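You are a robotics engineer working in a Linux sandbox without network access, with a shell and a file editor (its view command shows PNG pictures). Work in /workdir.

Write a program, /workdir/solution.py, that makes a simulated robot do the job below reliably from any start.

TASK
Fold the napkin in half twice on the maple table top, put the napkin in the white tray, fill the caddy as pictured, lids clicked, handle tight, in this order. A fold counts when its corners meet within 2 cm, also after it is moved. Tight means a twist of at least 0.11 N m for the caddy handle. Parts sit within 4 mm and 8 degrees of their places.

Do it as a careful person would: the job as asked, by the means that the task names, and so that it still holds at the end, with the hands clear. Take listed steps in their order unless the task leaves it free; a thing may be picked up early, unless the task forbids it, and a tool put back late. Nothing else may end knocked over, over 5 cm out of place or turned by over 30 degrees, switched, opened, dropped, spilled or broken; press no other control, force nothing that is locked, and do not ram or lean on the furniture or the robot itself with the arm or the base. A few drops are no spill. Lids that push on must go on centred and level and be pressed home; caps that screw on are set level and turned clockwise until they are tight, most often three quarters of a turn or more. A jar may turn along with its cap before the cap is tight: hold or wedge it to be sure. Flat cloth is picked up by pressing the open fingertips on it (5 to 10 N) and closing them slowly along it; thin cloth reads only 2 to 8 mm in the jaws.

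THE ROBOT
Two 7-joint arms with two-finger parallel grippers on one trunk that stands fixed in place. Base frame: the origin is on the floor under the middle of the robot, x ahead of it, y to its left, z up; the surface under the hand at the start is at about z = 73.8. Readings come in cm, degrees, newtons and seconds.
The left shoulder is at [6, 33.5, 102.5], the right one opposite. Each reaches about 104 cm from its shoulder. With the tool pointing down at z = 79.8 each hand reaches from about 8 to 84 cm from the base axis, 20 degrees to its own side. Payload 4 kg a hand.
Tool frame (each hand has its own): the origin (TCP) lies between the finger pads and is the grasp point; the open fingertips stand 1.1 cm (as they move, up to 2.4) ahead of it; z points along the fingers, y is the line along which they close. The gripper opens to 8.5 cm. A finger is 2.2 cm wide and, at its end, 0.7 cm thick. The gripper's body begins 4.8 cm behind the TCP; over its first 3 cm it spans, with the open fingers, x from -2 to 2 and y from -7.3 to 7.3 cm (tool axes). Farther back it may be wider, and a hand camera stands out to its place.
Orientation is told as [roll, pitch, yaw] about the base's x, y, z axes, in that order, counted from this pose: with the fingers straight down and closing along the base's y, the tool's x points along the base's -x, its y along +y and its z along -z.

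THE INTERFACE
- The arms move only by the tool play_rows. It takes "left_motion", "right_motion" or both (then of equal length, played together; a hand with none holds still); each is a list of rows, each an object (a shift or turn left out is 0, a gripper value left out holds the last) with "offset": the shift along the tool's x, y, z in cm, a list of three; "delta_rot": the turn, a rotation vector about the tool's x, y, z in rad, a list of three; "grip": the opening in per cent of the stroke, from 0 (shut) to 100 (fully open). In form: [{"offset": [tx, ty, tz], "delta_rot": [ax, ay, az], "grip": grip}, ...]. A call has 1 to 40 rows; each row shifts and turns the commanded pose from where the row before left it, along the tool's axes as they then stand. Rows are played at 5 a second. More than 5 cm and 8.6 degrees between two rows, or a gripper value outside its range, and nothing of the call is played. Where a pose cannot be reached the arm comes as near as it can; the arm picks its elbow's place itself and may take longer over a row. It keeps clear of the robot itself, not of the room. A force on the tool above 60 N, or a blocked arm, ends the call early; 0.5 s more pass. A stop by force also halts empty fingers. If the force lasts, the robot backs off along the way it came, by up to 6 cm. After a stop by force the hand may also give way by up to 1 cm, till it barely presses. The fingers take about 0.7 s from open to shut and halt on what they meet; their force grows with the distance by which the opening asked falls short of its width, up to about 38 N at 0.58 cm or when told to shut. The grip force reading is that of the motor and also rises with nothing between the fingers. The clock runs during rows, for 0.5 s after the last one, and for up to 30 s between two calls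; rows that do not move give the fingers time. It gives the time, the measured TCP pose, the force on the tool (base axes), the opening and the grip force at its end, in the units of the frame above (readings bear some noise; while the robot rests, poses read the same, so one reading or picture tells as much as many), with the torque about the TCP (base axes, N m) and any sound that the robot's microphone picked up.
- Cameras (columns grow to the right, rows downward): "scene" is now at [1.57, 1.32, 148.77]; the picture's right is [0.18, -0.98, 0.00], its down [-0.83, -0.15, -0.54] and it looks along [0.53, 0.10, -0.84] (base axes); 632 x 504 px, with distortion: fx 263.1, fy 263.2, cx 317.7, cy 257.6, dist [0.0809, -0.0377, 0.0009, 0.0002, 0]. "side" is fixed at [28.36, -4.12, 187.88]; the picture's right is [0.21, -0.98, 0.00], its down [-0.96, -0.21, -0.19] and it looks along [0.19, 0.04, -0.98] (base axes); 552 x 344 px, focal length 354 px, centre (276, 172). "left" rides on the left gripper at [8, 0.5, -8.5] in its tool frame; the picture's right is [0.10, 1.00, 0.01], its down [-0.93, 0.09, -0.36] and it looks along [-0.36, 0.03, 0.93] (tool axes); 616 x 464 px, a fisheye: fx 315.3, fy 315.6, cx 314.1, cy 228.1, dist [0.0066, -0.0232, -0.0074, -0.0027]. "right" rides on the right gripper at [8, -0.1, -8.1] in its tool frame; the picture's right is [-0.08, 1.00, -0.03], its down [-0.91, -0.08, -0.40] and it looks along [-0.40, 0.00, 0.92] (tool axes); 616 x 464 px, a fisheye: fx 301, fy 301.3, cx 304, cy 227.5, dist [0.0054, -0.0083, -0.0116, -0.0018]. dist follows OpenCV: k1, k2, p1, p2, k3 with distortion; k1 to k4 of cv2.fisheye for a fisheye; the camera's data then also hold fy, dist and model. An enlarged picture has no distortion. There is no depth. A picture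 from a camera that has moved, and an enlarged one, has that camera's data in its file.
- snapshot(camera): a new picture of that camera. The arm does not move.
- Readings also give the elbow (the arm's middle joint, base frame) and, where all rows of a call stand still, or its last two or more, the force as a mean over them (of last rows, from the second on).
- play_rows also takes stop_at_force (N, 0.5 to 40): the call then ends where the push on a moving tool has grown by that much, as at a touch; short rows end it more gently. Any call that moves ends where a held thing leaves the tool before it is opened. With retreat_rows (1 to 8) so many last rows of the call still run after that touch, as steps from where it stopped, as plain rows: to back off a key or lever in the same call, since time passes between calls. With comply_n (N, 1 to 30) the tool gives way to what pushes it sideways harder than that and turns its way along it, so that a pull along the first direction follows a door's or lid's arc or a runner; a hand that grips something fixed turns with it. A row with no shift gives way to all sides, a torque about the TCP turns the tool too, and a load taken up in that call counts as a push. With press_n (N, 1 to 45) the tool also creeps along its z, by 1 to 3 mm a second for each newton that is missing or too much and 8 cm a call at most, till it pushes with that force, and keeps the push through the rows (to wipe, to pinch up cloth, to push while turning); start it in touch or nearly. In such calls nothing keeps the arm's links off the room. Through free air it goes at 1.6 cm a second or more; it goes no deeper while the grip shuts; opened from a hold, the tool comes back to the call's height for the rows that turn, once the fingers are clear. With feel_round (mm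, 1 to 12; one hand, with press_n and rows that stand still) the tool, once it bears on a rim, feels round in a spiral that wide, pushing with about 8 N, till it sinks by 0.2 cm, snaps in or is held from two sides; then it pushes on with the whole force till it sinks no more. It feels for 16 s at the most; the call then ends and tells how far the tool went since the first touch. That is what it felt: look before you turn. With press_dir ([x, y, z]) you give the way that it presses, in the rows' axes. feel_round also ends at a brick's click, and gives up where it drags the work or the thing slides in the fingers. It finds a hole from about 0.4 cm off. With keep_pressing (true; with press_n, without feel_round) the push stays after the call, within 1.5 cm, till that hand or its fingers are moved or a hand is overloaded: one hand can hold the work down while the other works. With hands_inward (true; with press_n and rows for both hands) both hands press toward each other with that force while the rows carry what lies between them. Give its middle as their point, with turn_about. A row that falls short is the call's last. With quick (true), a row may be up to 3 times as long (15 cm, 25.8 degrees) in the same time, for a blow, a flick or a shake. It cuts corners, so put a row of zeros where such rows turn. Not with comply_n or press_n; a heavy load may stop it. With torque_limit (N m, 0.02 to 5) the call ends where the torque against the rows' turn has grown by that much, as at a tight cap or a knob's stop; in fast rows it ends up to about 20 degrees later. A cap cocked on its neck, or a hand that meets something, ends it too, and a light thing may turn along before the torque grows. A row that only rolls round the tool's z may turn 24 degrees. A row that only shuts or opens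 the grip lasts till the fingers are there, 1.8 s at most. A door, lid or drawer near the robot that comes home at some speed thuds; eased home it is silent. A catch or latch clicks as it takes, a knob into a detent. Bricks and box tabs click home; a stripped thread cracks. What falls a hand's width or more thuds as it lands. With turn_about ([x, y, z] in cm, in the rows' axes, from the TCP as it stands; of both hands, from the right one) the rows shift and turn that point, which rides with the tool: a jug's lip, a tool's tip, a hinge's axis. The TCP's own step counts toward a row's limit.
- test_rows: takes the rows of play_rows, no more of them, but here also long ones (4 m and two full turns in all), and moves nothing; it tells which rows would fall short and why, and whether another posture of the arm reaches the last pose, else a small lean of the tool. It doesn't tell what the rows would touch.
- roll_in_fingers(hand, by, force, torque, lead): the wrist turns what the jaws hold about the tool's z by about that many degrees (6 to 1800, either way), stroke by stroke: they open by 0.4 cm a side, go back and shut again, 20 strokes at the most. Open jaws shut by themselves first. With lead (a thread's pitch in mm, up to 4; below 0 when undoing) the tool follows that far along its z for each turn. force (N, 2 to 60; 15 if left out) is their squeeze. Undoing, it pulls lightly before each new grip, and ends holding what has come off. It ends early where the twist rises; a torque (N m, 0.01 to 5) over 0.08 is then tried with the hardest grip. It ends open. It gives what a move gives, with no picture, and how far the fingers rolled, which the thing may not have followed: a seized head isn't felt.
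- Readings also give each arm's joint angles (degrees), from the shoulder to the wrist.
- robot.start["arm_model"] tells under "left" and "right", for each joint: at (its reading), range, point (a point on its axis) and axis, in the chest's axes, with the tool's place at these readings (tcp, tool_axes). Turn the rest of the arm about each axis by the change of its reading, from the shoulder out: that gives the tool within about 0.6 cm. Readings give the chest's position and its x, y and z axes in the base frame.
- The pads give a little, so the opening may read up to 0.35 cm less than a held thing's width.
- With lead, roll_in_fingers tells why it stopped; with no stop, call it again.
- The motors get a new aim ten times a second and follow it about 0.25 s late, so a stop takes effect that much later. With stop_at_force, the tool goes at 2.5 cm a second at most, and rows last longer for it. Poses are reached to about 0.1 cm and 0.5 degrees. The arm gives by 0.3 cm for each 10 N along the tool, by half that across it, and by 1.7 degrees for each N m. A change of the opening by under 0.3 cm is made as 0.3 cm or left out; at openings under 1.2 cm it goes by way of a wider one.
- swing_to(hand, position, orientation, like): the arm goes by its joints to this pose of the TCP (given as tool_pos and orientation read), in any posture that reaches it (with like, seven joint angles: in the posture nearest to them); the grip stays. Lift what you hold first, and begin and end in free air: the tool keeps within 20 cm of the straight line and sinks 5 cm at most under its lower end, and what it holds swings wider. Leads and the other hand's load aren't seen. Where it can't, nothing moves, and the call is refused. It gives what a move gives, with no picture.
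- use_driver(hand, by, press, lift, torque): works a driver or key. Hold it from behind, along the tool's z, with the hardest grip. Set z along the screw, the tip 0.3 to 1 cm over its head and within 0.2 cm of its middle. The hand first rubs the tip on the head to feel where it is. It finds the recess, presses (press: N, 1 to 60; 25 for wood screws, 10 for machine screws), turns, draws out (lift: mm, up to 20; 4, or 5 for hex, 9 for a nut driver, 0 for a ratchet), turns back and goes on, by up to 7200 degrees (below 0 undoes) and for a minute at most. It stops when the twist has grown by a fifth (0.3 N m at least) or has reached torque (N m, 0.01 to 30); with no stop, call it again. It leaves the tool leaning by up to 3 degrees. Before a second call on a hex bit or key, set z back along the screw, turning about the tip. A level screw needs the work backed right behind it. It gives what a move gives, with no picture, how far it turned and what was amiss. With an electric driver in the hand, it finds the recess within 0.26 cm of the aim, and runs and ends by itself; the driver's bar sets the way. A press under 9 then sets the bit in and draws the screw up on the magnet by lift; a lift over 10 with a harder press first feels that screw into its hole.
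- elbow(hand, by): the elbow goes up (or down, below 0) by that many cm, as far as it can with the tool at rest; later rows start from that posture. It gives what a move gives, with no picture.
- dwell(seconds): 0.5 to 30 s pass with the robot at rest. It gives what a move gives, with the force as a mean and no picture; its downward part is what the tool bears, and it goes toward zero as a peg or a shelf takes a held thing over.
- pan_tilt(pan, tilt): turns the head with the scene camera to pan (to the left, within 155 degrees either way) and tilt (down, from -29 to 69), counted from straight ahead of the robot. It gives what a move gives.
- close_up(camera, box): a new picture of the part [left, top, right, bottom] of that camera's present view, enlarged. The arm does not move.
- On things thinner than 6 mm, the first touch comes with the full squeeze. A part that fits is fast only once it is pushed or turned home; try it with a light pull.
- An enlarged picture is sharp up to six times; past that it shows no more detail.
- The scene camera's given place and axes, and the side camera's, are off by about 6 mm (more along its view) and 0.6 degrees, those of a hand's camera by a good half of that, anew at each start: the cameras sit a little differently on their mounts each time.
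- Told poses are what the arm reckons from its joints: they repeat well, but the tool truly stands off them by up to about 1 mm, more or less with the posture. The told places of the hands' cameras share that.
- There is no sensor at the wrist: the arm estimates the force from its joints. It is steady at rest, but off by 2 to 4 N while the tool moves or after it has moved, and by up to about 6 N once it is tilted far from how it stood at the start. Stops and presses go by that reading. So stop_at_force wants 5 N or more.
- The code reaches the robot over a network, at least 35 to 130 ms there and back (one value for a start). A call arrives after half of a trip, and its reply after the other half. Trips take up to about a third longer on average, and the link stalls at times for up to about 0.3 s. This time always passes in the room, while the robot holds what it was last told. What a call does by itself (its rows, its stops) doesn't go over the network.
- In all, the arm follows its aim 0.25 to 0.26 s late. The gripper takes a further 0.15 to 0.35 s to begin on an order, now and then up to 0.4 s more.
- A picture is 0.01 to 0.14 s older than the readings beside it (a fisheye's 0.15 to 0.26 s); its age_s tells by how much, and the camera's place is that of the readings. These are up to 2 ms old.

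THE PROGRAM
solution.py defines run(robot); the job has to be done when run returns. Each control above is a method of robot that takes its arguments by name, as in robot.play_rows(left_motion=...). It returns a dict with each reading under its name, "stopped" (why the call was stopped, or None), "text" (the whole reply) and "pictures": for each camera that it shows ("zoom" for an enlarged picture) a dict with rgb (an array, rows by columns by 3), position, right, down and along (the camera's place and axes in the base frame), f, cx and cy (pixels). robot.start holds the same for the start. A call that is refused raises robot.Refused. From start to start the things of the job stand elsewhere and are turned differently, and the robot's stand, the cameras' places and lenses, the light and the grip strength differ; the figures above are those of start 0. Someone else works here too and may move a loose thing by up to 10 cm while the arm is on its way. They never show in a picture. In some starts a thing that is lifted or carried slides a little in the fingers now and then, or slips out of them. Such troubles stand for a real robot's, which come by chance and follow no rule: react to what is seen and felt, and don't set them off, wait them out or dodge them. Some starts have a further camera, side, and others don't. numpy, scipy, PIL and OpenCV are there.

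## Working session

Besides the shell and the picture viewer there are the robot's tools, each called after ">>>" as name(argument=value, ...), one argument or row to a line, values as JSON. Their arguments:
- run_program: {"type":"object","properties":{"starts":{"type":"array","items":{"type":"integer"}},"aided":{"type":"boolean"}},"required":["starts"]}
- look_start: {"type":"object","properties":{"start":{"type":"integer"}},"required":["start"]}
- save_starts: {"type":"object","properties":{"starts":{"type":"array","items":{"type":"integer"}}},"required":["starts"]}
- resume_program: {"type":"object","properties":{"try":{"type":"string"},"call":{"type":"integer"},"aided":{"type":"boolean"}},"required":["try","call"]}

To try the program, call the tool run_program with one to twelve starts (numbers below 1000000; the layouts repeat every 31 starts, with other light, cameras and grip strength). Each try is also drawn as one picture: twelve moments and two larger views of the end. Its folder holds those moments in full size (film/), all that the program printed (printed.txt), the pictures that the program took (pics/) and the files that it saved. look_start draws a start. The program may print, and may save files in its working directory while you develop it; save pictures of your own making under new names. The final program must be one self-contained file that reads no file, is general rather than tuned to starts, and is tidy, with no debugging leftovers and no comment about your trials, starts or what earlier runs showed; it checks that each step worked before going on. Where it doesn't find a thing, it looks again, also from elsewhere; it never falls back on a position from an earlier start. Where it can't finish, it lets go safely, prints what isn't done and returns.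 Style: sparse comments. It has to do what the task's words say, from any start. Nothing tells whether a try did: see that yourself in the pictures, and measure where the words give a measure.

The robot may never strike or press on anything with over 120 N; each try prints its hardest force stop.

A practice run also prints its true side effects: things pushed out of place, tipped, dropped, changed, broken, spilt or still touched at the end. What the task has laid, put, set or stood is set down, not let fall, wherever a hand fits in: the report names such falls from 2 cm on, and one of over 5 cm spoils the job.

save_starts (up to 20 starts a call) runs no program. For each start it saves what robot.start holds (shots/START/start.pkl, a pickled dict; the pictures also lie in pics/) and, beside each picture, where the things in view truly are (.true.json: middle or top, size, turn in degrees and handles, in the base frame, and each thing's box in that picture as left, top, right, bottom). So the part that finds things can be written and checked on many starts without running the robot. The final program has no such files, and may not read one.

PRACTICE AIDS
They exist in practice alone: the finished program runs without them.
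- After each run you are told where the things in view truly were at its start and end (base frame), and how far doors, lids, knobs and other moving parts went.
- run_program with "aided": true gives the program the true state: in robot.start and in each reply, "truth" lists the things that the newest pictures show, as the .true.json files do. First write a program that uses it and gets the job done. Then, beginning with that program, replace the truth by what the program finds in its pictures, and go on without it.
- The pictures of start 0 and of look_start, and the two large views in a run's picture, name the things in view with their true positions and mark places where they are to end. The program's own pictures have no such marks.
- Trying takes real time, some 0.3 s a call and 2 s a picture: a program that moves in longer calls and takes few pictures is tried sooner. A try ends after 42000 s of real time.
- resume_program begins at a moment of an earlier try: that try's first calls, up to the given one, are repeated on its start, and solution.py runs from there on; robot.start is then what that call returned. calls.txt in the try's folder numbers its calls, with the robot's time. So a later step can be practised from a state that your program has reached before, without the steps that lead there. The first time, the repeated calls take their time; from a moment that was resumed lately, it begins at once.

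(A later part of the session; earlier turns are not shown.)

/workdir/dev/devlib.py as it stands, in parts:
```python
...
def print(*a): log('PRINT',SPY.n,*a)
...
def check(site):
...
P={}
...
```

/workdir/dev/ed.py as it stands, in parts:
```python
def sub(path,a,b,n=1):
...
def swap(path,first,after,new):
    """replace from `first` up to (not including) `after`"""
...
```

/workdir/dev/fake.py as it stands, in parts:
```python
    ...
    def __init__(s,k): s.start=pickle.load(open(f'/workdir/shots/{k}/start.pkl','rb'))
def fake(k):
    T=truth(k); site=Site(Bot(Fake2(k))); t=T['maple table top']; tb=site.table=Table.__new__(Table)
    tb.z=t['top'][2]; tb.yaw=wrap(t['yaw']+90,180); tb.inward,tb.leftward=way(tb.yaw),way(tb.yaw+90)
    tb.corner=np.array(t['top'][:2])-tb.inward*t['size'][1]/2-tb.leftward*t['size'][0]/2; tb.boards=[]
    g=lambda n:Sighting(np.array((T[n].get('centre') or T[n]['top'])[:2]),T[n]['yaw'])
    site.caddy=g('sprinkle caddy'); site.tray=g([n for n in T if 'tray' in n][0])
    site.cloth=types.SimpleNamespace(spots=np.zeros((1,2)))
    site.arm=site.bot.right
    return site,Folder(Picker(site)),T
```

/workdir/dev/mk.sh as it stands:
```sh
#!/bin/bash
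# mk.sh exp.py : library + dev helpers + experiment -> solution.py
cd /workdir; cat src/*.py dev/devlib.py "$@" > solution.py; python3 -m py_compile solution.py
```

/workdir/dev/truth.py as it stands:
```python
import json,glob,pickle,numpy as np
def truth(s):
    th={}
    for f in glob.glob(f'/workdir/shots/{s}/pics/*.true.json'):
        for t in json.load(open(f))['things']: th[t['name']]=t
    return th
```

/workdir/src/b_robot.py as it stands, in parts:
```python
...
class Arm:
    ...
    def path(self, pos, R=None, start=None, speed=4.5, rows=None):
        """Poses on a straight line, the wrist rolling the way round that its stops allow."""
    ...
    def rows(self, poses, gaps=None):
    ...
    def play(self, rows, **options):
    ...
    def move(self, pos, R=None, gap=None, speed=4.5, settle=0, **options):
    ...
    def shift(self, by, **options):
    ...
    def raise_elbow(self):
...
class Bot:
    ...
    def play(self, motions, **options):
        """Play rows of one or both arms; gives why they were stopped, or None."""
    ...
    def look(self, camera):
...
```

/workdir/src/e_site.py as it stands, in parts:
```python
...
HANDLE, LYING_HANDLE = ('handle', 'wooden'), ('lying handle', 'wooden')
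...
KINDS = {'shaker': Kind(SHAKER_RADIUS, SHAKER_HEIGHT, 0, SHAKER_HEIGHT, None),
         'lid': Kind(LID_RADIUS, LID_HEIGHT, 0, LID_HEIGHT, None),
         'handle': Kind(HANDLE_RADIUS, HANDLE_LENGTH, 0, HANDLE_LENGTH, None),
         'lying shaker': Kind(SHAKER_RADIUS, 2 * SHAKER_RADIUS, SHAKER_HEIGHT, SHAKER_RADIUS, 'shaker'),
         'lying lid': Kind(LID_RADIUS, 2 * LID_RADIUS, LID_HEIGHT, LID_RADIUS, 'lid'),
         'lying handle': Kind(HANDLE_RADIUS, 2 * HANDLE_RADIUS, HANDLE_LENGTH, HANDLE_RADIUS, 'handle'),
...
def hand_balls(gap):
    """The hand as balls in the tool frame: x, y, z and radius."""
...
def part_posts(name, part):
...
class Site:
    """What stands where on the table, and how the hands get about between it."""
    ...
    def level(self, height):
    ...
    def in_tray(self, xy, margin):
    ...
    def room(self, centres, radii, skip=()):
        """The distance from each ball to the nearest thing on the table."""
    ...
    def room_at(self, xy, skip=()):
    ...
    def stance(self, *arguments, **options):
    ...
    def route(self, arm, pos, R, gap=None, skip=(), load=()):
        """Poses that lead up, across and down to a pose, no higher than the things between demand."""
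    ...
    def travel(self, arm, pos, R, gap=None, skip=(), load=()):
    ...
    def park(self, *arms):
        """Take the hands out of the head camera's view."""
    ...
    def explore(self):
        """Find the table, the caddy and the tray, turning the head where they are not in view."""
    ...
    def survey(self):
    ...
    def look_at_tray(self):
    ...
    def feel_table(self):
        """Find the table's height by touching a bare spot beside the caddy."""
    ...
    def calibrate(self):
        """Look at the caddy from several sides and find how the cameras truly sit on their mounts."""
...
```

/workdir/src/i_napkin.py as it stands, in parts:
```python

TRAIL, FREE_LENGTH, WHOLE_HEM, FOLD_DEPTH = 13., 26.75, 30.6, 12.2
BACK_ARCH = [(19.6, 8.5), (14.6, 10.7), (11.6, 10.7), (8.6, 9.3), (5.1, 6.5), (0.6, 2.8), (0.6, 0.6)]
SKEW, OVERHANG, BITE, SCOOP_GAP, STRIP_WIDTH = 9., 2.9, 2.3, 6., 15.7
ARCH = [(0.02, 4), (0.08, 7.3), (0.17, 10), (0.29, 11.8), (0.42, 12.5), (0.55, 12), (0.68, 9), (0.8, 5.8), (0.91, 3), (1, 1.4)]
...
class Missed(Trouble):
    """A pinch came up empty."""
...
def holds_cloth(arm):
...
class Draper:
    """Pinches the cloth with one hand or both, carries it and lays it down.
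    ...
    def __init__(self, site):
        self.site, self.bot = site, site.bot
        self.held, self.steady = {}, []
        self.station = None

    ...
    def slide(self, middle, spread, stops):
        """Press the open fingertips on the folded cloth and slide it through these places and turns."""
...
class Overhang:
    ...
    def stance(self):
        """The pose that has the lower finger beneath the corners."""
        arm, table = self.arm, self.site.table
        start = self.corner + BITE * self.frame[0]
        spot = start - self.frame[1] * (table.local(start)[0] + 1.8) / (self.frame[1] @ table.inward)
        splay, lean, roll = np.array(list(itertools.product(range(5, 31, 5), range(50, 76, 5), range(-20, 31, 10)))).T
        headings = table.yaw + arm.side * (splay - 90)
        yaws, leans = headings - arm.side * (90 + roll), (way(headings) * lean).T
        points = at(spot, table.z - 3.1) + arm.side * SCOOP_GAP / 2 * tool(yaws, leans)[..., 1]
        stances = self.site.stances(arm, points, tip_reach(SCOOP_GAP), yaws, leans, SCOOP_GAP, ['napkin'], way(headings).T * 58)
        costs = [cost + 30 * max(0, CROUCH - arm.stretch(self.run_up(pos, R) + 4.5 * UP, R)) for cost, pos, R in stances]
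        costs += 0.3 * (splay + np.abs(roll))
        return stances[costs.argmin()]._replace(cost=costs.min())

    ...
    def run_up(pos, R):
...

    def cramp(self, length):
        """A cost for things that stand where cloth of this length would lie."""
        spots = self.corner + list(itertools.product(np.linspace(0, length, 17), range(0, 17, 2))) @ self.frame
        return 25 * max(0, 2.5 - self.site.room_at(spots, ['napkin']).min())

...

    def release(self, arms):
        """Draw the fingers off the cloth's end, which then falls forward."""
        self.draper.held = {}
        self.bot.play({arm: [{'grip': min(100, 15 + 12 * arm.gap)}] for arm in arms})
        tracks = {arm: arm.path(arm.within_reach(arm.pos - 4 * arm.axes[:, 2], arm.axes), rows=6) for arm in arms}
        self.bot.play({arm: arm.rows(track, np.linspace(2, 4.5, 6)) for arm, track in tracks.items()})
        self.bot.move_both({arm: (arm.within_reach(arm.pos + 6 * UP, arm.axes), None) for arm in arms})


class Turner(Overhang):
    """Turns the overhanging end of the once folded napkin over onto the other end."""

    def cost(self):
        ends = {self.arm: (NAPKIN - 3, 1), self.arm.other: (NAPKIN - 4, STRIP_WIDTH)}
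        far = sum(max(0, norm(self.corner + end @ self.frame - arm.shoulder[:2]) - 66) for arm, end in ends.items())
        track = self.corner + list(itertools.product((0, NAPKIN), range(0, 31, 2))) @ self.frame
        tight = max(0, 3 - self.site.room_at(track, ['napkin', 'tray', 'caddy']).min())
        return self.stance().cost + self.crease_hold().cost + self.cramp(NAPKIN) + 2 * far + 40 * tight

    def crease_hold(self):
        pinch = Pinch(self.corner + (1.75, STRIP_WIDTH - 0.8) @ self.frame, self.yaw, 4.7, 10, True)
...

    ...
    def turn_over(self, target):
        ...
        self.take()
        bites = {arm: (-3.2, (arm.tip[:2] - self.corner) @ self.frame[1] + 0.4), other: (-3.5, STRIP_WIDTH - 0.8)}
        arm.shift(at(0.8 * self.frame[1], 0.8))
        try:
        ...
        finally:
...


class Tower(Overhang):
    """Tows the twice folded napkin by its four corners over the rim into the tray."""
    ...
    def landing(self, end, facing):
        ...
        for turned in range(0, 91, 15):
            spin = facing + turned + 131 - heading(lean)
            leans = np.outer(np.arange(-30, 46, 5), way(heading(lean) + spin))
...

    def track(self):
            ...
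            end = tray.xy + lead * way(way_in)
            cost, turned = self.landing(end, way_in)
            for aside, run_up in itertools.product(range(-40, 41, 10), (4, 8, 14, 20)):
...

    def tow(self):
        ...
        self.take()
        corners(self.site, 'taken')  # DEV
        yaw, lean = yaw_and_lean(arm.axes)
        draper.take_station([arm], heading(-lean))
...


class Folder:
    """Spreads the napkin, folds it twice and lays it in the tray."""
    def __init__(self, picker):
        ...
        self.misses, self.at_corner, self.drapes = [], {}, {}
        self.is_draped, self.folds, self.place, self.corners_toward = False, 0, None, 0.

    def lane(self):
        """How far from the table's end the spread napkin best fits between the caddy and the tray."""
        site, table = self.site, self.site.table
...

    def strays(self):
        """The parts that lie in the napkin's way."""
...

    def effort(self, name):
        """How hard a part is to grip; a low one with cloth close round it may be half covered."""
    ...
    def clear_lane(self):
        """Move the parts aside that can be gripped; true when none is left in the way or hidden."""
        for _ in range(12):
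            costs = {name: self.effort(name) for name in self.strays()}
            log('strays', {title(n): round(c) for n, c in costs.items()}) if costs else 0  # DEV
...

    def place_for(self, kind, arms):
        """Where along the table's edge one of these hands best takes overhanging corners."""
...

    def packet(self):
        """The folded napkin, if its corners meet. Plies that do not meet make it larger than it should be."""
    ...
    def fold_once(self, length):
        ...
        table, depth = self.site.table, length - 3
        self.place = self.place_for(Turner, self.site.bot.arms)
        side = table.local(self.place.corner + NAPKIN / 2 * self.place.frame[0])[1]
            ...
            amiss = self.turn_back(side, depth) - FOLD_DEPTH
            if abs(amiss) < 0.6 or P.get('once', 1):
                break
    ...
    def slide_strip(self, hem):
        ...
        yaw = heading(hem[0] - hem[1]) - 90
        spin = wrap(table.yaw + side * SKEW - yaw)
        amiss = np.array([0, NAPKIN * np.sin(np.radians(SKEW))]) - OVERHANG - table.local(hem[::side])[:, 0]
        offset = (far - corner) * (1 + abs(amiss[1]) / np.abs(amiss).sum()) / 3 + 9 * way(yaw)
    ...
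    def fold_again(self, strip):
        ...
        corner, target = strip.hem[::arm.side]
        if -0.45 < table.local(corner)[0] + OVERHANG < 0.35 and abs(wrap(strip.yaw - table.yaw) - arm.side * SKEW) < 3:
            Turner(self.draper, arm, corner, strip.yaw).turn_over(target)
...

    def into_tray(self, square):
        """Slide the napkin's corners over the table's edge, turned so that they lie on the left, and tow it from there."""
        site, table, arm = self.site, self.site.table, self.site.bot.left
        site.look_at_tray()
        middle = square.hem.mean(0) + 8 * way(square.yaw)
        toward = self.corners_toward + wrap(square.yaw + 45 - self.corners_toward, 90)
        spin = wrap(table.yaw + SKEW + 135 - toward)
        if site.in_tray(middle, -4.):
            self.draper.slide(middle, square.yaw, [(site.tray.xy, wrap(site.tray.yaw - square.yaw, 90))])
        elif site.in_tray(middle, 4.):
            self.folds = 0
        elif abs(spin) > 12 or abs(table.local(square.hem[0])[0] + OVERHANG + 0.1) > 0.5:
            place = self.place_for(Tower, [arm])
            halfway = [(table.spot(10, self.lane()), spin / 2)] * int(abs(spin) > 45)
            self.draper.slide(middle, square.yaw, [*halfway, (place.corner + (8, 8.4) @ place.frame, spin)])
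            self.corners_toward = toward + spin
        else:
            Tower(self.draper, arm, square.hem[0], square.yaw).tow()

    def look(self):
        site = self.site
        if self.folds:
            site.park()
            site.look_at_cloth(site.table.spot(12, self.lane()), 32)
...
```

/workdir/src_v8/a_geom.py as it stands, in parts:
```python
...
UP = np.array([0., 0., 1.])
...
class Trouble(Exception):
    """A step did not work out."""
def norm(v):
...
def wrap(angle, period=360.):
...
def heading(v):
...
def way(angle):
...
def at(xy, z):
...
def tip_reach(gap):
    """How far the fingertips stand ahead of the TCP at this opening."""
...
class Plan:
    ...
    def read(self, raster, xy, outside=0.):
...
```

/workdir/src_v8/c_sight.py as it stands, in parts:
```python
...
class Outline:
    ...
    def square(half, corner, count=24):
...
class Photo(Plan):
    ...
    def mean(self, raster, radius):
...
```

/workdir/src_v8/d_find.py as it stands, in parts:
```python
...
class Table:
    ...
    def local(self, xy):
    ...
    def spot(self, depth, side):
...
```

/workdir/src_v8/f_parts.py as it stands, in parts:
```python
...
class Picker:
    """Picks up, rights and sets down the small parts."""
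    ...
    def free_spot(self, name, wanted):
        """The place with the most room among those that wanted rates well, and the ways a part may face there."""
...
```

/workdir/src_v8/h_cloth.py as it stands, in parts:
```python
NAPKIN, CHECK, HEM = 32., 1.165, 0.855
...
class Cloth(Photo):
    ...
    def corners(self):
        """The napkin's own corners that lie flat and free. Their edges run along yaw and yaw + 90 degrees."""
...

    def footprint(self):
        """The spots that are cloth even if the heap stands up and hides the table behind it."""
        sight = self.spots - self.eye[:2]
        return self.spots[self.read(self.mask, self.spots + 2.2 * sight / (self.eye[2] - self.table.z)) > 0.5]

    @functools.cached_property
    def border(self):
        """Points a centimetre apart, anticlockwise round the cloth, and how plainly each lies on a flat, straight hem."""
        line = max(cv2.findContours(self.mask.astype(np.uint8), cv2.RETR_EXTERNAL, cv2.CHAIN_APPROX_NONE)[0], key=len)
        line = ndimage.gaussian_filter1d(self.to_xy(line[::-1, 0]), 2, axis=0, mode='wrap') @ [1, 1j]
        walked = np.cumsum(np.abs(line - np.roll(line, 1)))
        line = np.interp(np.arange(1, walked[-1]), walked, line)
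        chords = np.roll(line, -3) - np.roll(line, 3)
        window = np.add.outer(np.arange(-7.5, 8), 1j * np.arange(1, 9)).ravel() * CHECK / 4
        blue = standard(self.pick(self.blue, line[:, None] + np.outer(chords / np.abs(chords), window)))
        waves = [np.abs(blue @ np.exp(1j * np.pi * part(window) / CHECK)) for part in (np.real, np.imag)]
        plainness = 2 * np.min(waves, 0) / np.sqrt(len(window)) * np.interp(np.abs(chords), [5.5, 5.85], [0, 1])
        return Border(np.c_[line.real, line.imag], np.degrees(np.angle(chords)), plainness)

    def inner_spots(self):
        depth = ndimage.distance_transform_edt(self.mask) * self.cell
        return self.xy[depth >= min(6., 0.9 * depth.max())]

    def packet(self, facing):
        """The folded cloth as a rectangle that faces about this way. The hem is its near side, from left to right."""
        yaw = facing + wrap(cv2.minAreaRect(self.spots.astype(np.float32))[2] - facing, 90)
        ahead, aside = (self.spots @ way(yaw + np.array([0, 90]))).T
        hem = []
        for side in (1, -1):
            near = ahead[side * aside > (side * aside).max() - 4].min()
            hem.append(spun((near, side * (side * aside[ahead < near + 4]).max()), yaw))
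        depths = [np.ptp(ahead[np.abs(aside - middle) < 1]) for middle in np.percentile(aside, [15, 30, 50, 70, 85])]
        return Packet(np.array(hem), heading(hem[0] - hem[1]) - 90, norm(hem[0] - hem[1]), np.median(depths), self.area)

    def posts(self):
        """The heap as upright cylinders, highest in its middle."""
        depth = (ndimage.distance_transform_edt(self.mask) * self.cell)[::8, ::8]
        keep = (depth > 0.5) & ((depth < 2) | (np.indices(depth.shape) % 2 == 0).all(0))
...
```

View /workdir/pics/m.png

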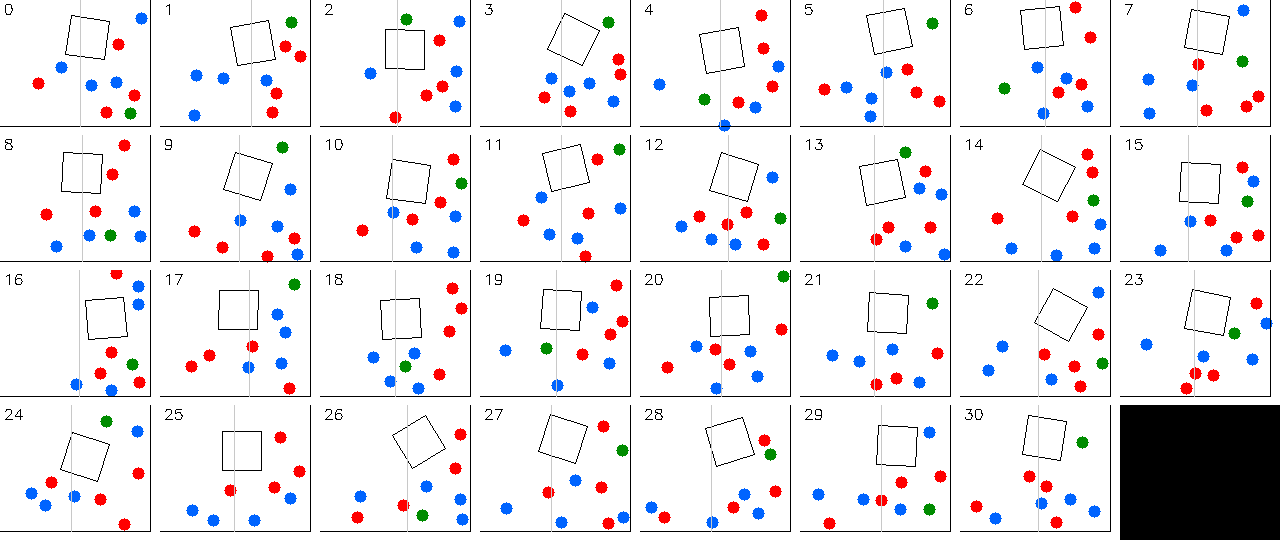

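```bash
cd /workdir && python3 - <<'E'
exec(open('dev/ed.py').read())
sub('i',"TRAIL, FREE_LENGTH, WHOLE_HEM, FOLD_DEPTH = 13., 26.75, 30.6, 12.2","TRAIL, FREE_LENGTH, WHOLE_HEM, FOLD_DEPTH = 13., 26.75, 30.6, 11.75")
sub('i',"SKEW, OVERHANG, BITE, SCOOP_GAP, STRIP_WIDTH = 9., 2.9, 2.3, 6., 15.7","SCOOP_GAP, STRIP_WIDTH = 6., 15.7")
sub('i'," or P.get('once', 1)","")
sub('i',"start = self.corner + BITE * self.frame[0]","start = self.corner + self.BITE * self.frame[0]")
swap('i',"    def cramp(self, length):","    def release(self, arms):",'''    def footprint(self):
        return self.corner + list(itertools.product(np.linspace(0, self.LENGTH, 17), range(0, 17, 2))) @ self.frame

    def cost(self):
        return self.stance().cost + 25 * max(0, 2.5 - self.site.room_at(self.footprint(), ['napkin']).min())

    def claims(self):
        """The room that the hand and the cloth need here, as balls."""
        (_, pos, R), hand = self.stance(), hand_balls(SCOOP_GAP)
        return np.vstack([np.c_[origin + hand[:, :3] @ R.T, hand[:, 3] + 1] for origin in (pos, self.run_up(pos, R))]
                         + [(*xy, self.site.table.z, 2.) for xy in self.footprint()])

    def take(self):
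        arm, site = self.arm, self.site
        _, pos, R = self.stance()
        before, inward = self.run_up(pos, R), at(site.table.inward, 0)
        poses = site.route(arm, before + 4.5 * UP, R, SCOOP_GAP)
        arm.play(arm.rows(poses[:len(poses) // 2 + 1], SCOOP_GAP))
        arm.raise_elbow()
        site.travel(arm, before + 4.5 * UP, R, SCOOP_GAP)
        arm.move(before, R, speed=2, settle=2)
        if all(arm.move(pos, R, speed=1, stop_at_force=force) for force in (10, 15, 20)):
            arm.move(before, R, speed=1)
            arm.move(before + 4.5 * UP, R)
            raise Trouble('the hand met something on its way beneath the corners')
        raised = arm.path(pos - 0.3 * inward + 4.1 * UP, R, speed=0.7)
        arm.play(arm.rows(raised + raised[-1:] + arm.path(pos + 0.9 * inward + 4.1 * UP, R, raised[-1], 0.6)))
        corners(site, 'beneath')  # DEV
        gaps = np.linspace(SCOOP_GAP, 0, 9)
        poses = [(arm.pos - R @ [0, arm.side * (SCOOP_GAP - gap) / 2, tip_reach(gap) - tip_reach(SCOOP_GAP)], R) for gap in gaps]
        arm.play(arm.rows(poses, [*gaps[1:], 0]) + [{'grip': 0}])
        corners(site, 'taken %.1f,%.1f,%.1f:' % (*site.table.local(arm.tip), arm.tip[2] - site.table.z))  # DEV
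        if not holds_cloth(arm):
            self.release([arm])
            raise Missed('the fingers did not catch the overhanging corners')

''')
swap('i',"    def cost(self):\n        ends = {self.arm","    def crease_hold",'''    LENGTH, SKEW, OVERHANG, BITE = NAPKIN, 9., 2.9, 2.3

    def side_hems(self):
        """Where the side hems pass while the first fold is made."""
        return self.corner + list(itertools.product((0, NAPKIN), range(0, 31, 2))) @ np.array([self.frame[0], self.site.table.inward])

    def cost(self):
        ends = {self.arm: (NAPKIN - 3, 1), self.arm.other: (NAPKIN - 4, STRIP_WIDTH)}
        far = sum(max(0, norm(self.corner + end @ self.frame - arm.shoulder[:2]) - 66) for arm, end in ends.items())
        tight = max(0, 2 - self.site.room_at(self.side_hems(), ['napkin', 'tray', 'caddy']).min())
        return super().cost() + self.crease_hold().cost + 2 * far + 40 * tight

    def claims(self):
        return np.vstack([super().claims()] + [(*xy, self.site.table.z, 2.) for xy in self.side_hems()])

''')
sub('i',"arm.shift(at(0.8 * self.frame[1], 0.8))","arm.shift(at(0.8 * self.frame[1], 0.2))")
sub('i','''    def cost(self):
        return self.stance().cost + self.cramp(NAPKIN / 2)

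    def landing(self, end, facing):
        """The cost of ending there with the napkin facing that way, and the best way for the hand to face."""''','''    LENGTH, SKEW, OVERHANG, BITE = NAPKIN / 2, 25., 3.7, 2.8

    def landing(self, end, swung):
        """The cost of ending there with the napkin swung round that far, and how far the hand best lags behind."""''')
sub('i',"spin = facing + turned + 131 - heading(lean)","spin = swung + turned")
sub('i',"cost, turned = self.landing(end, way_in)","cost, turned = self.landing(end, way_in - facing)")
sub('i',"        corners(self.site, 'taken')  # DEV\n","")
swap('i',"    def strays(self):","    def effort(self",'''    def intrusion(self, name, spots, claims):
        """How far a part at each of these spots reaches into the lane or into claimed room."""
        kind, (depth, side) = KINDS[name[0]], self.site.table.local(spots).T
        aside = np.linalg.norm(np.array(spots)[:, None, :2] - claims[:, :2], axis=2) - kind.radius
        apart = np.hypot(np.maximum(0, aside), np.maximum(0, claims[:, 2] - self.site.level(kind.height)))
        return np.maximum((claims[:, 3] - apart).max(1), np.minimum(side - self.lane() + NAPKIN / 2 + 4, 40 - depth))

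    def strays(self, claims):
        """The parts that lie in the way."""
        return [name for name, part in self.site.parts.items() if self.intrusion(name, part_posts(name, part), claims).max() > 0]

    def claim_room(self):
        """The room for taking up overhanging corners, where that is easy and few parts have to make way."""
        cleared = copy.copy(self.site)
        cleared.parts = {}
        return np.vstack([self.place_for(kind, Draper(cleared), lambda place: 12 * len(self.strays(place.claims()))).claims()
                          for kind in (Turner, Tower)])

    def put_aside(self, name):
        def wanted(spots):
            margin = 2.5 if name[0] == 'shaker' else 1
            return -20 * np.maximum(0, self.intrusion(name, spots, self.claims) + margin) - 0.05 * self.site.table.local(spots)[:, 1]

        self.picker.move(name, *self.picker.free_spot(name, wanted))

''')
sub('i',"self.strays()","self.strays(self.claims)",0)
sub('i',"self.is_draped, self.folds, self.place, self.corners_toward = False, 0, None, 0.\n","self.is_draped, self.folds, self.place, self.corners_toward = False, 0, None, 0.\n        self.failed_at = []\n        self.claims = self.claim_room()\n")
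swap('i',"    def place_for(self, kind, arms):","    def packet(self):",'''    def place_for(self, kind, draper, surcharge=lambda place: 0):
        """Where along the table's edge a hand best takes overhanging corners; only the left one can tow to the tray."""
        table, lane, bot = self.site.table, self.lane(), self.site.bot
        choices = itertools.product(bot.arms, range(6, 29, 2)) if kind is Turner else itertools.product([bot.left], range(-16, 29, 2))
        places = [kind(draper, arm, table.spot(-kind.OVERHANG, lane + arm.side * side), table.yaw + arm.side * kind.SKEW)
                  for arm, side in choices]
        costs = [place.cost() + surcharge(place) + 0.3 * abs(table.local(place.corner)[1] - lane)
                 + sum(15 * max(0, 5 - norm(place.corner - xy)) for xy in self.failed_at) for place in places]
        log('place', kind.__name__, places[np.argmin(costs)].arm.name, round(table.local(places[np.argmin(costs)].corner)[1]), round(min(costs)))  # DEV
        return places[np.argmin(costs)]

''')
sub('i',"self.place_for(Turner, self.site.bot.arms)","self.place_for(Turner, self.draper)")
sub('i',"spin = wrap(table.yaw + side * SKEW - yaw)","spin = wrap(table.yaw + side * Turner.SKEW - yaw)")
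sub('i',"amiss = np.array([0, NAPKIN * np.sin(np.radians(SKEW))]) - OVERHANG -","amiss = np.array([0, NAPKIN * way(Turner.SKEW)[1]]) - Turner.OVERHANG -")
sub('i',"if -0.45 < table.local(corner)[0] + OVERHANG < 0.35 and abs(wrap(strip.yaw - table.yaw) - arm.side * SKEW) < 3:","askew = wrap(strip.yaw - table.yaw) - arm.side * Turner.SKEW\n        if -0.45 < table.local(corner)[0] + Turner.OVERHANG < 0.35 and abs(askew) < 3:")
swap('i',"    def into_tray(self, square):","    def look(self):",'''    def into_tray(self, square):
        """Slide the napkin's corners over the table's edge, turned so that they lie on the left, and tow it from there."""
        site, table = self.site, self.site.table
        site.look_at_tray()
        middle = square.hem.mean(0) + 8.2 * way(square.yaw)
        toward = self.corners_toward + wrap(square.yaw + 45 - self.corners_toward, 90)
        spin = wrap(table.yaw + Tower.SKEW + 135 - toward)
        place = self.place_for(Tower, self.draper)
        here = Tower(self.draper, place.arm, square.hem[0], square.yaw)
        if site.in_tray(middle, -4.):
            self.draper.slide(middle, square.yaw, [(site.tray.xy, wrap(site.tray.yaw - square.yaw, 90))])
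        elif site.in_tray(middle, 4.):
            self.folds = 0
        elif abs(spin) < 10 and abs((here.corner - place.corner) @ table.inward) < 0.5 and here.cost() < place.cost() + 25:
            self.failed_at.append(here.corner)
            here.tow()
        else:
            halfway = [(table.spot(10, self.lane()), spin / 2)] * int(abs(spin) > 45)
            goal = place.corner + (square.length / 2, 8.2) @ place.frame
            self.draper.slide(middle, square.yaw, [*halfway, (goal, spin)])
            self.corners_toward = toward + spin

''')
E
cat > /tmp/a.py <<'E'
exec(open('dev/fake.py').read())
import time
def log(*a): print(*a[1:],end=' | ')
for k in range(31):
    site,F,T=fake(k,True); t0=time.time()
    print(k,len(F.strays(np.zeros((1,4)))),len(F.strays(F.claims)))
E
python3 - <<'E'
exec(open('/workdir/dev/ed.py').read())
sub('/workdir/dev/fake.py',"def fake(k):","def fake(k,parts=False):")
sub('/workdir/dev/fake.py',"    site.arm=site.bot.right\n","""    site.arm=site.bot.right
    for n in T if parts else ():
        if 'shaker' in n: site.parts['lid' if 'lid' in n else 'shaker',n.split()[0]]=g(n)
        if n=='caddy handle': site.parts[LYING_HANDLE]=g(n)
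""")
sub('/workdir/dev/fake.py',"T[n]['yaw'])","T[n].get('yaw',0))")
E
time python3 /tmp/a.py | sed 's/Turner //; s/Tower //; s/left/L/g; s/right/R/g'
```

```text
L 61 62 | L 59 51 | 0 2 2
R 24 86 | L 40 44 | 1 3 4
R 34 47 | L 38 46 | 2 3 3
R 27 56 | L 37 58 | 3 2 3
R 23 91 | L 43 32 | 4 2 4
R 28 83 | L 26 77 | 5 4 5
R 26 53 | L 34 47 | 6 3 3
L 66 61 | L 72 57 | 7 3 3
R 25 85 | L 31 60 | 8 2 4
R 30 56 | L 38 37 | 9 2 3
L 58 49 | L 46 20 | 10 1 2
L 55 71 | L 35 49 | 11 3 3
R 25 93 | L 49 80 | 12 4 6
L 61 19 | L 43 9 | 13 0 0
L 63 50 | L 43 32 | 14 2 2
R 33 36 | L 47 20 | 15 1 1
L 68 33 | L 34 24 | 16 1 1
R 24 80 | L 32 48 | 17 3 4
R 31 43 | L 45 32 | 18 2 2
R 30 62 | L 44 31 | 19 2 2
R 29 81 | L 43 56 | 20 4 4
L 65 56 | L 63 57 | 21 2 2
R 34 70 | L 58 58 | 22 2 2
L 67 71 | L 63 71 | 23 2 2
R 32 76 | L 54 47 | 24 3 4
R 29 55 | L 43 45 | 25 3 3
L 53 53 | L 41 44 | 26 3 3
R 28 75 | L 56 46 | 27 2 3
R 34 43 | L 46 32 | 28 2 2
L 65 75 | L 65 73 | 29 4 4
R 28 94 | L 58 82 | 30 3 5
real	0m24.415s
user	0m24.413s
sys	0m0.188s
```

```bash
cd /workdir && python3 - <<'E'
exec(open('dev/ed.py').read())
sub('i',"""        costs = [place.cost() + surcharge(place) + 0.3 * abs(table.local(place.corner)[1] - lane)
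                 + sum(15 * max(0, 5 - norm(place.corner - xy)) for xy in self.failed_at) for place in places]
""","""        costs = [place.cost() + surcharge(place) + 0.3 * abs(table.local(place.corner)[1] - lane) for place in places]
""")
sub('i',"        self.failed_at = []\n","")
sub('i',"            self.failed_at.append(here.corner)\n","")
sub('i',"        self.held, self.steady = {}, []\n","        self.held, self.steady, self.blocked_at = {}, [], []\n")
sub('i',"""        return self.stance().cost + 25 * max(0, 2.5 - self.site.room_at(self.footprint(), ['napkin']).min())
""","""        cramp = max(0, 2.5 - self.site.room_at(self.footprint(), ['napkin']).min())
        return self.stance().cost + 25 * cramp + 15 * sum(max(0, 5 - norm(self.corner - xy)) for xy in self.draper.blocked_at)
""")
sub('i',"""    def take(self):
        arm, site = self.arm, self.site
        _, pos, R = self.stance()
        before, inward = self.run_up(pos, R), at(site.table.inward, 0)
""","""    def reach_beneath(self, pos, R):
        arm, site, before = self.arm, self.site, self.run_up(pos, R)
""")
sub('i',"""        raised = arm.path(pos - 0.3""","""
    def take(self):
        arm, site = self.arm, self.site
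        (_, pos, R), inward = self.stance(), at(site.table.inward, 0)
        try:
            self.reach_beneath(pos, R)
        except Trouble:
            self.draper.blocked_at.append(self.corner)
            raise
        raised = arm.path(pos - 0.3""")
E
cat > dev/d2.py <<'E'
@guarded
def run(bot):
    site=Site(bot)
    site.explore(); site.feel_table(); site.calibrate(); check(site)
    t=SPY.truth['maple table top']; y=wrap(t['yaw']+90,180); e=np.array(t['top'][:2])-way(y)*t['size'][1]/2
    log('EDGE',np.array([(site.table.spot(0,k)-e)@way(y) for k in (20,45,70)]))
    p=Picker(site); F=Folder(p); log('clear',F.clear_lane(),SPY.now); site.survey(); check(site)
    for kind in (Turner,Tower):
        place=F.place_for(kind,F.draper)
        try: place.take()
        except Trouble as t: log('T',t)
        site.park()
E
dev/mk.sh dev/d2.py
```

```text
(no output)
```

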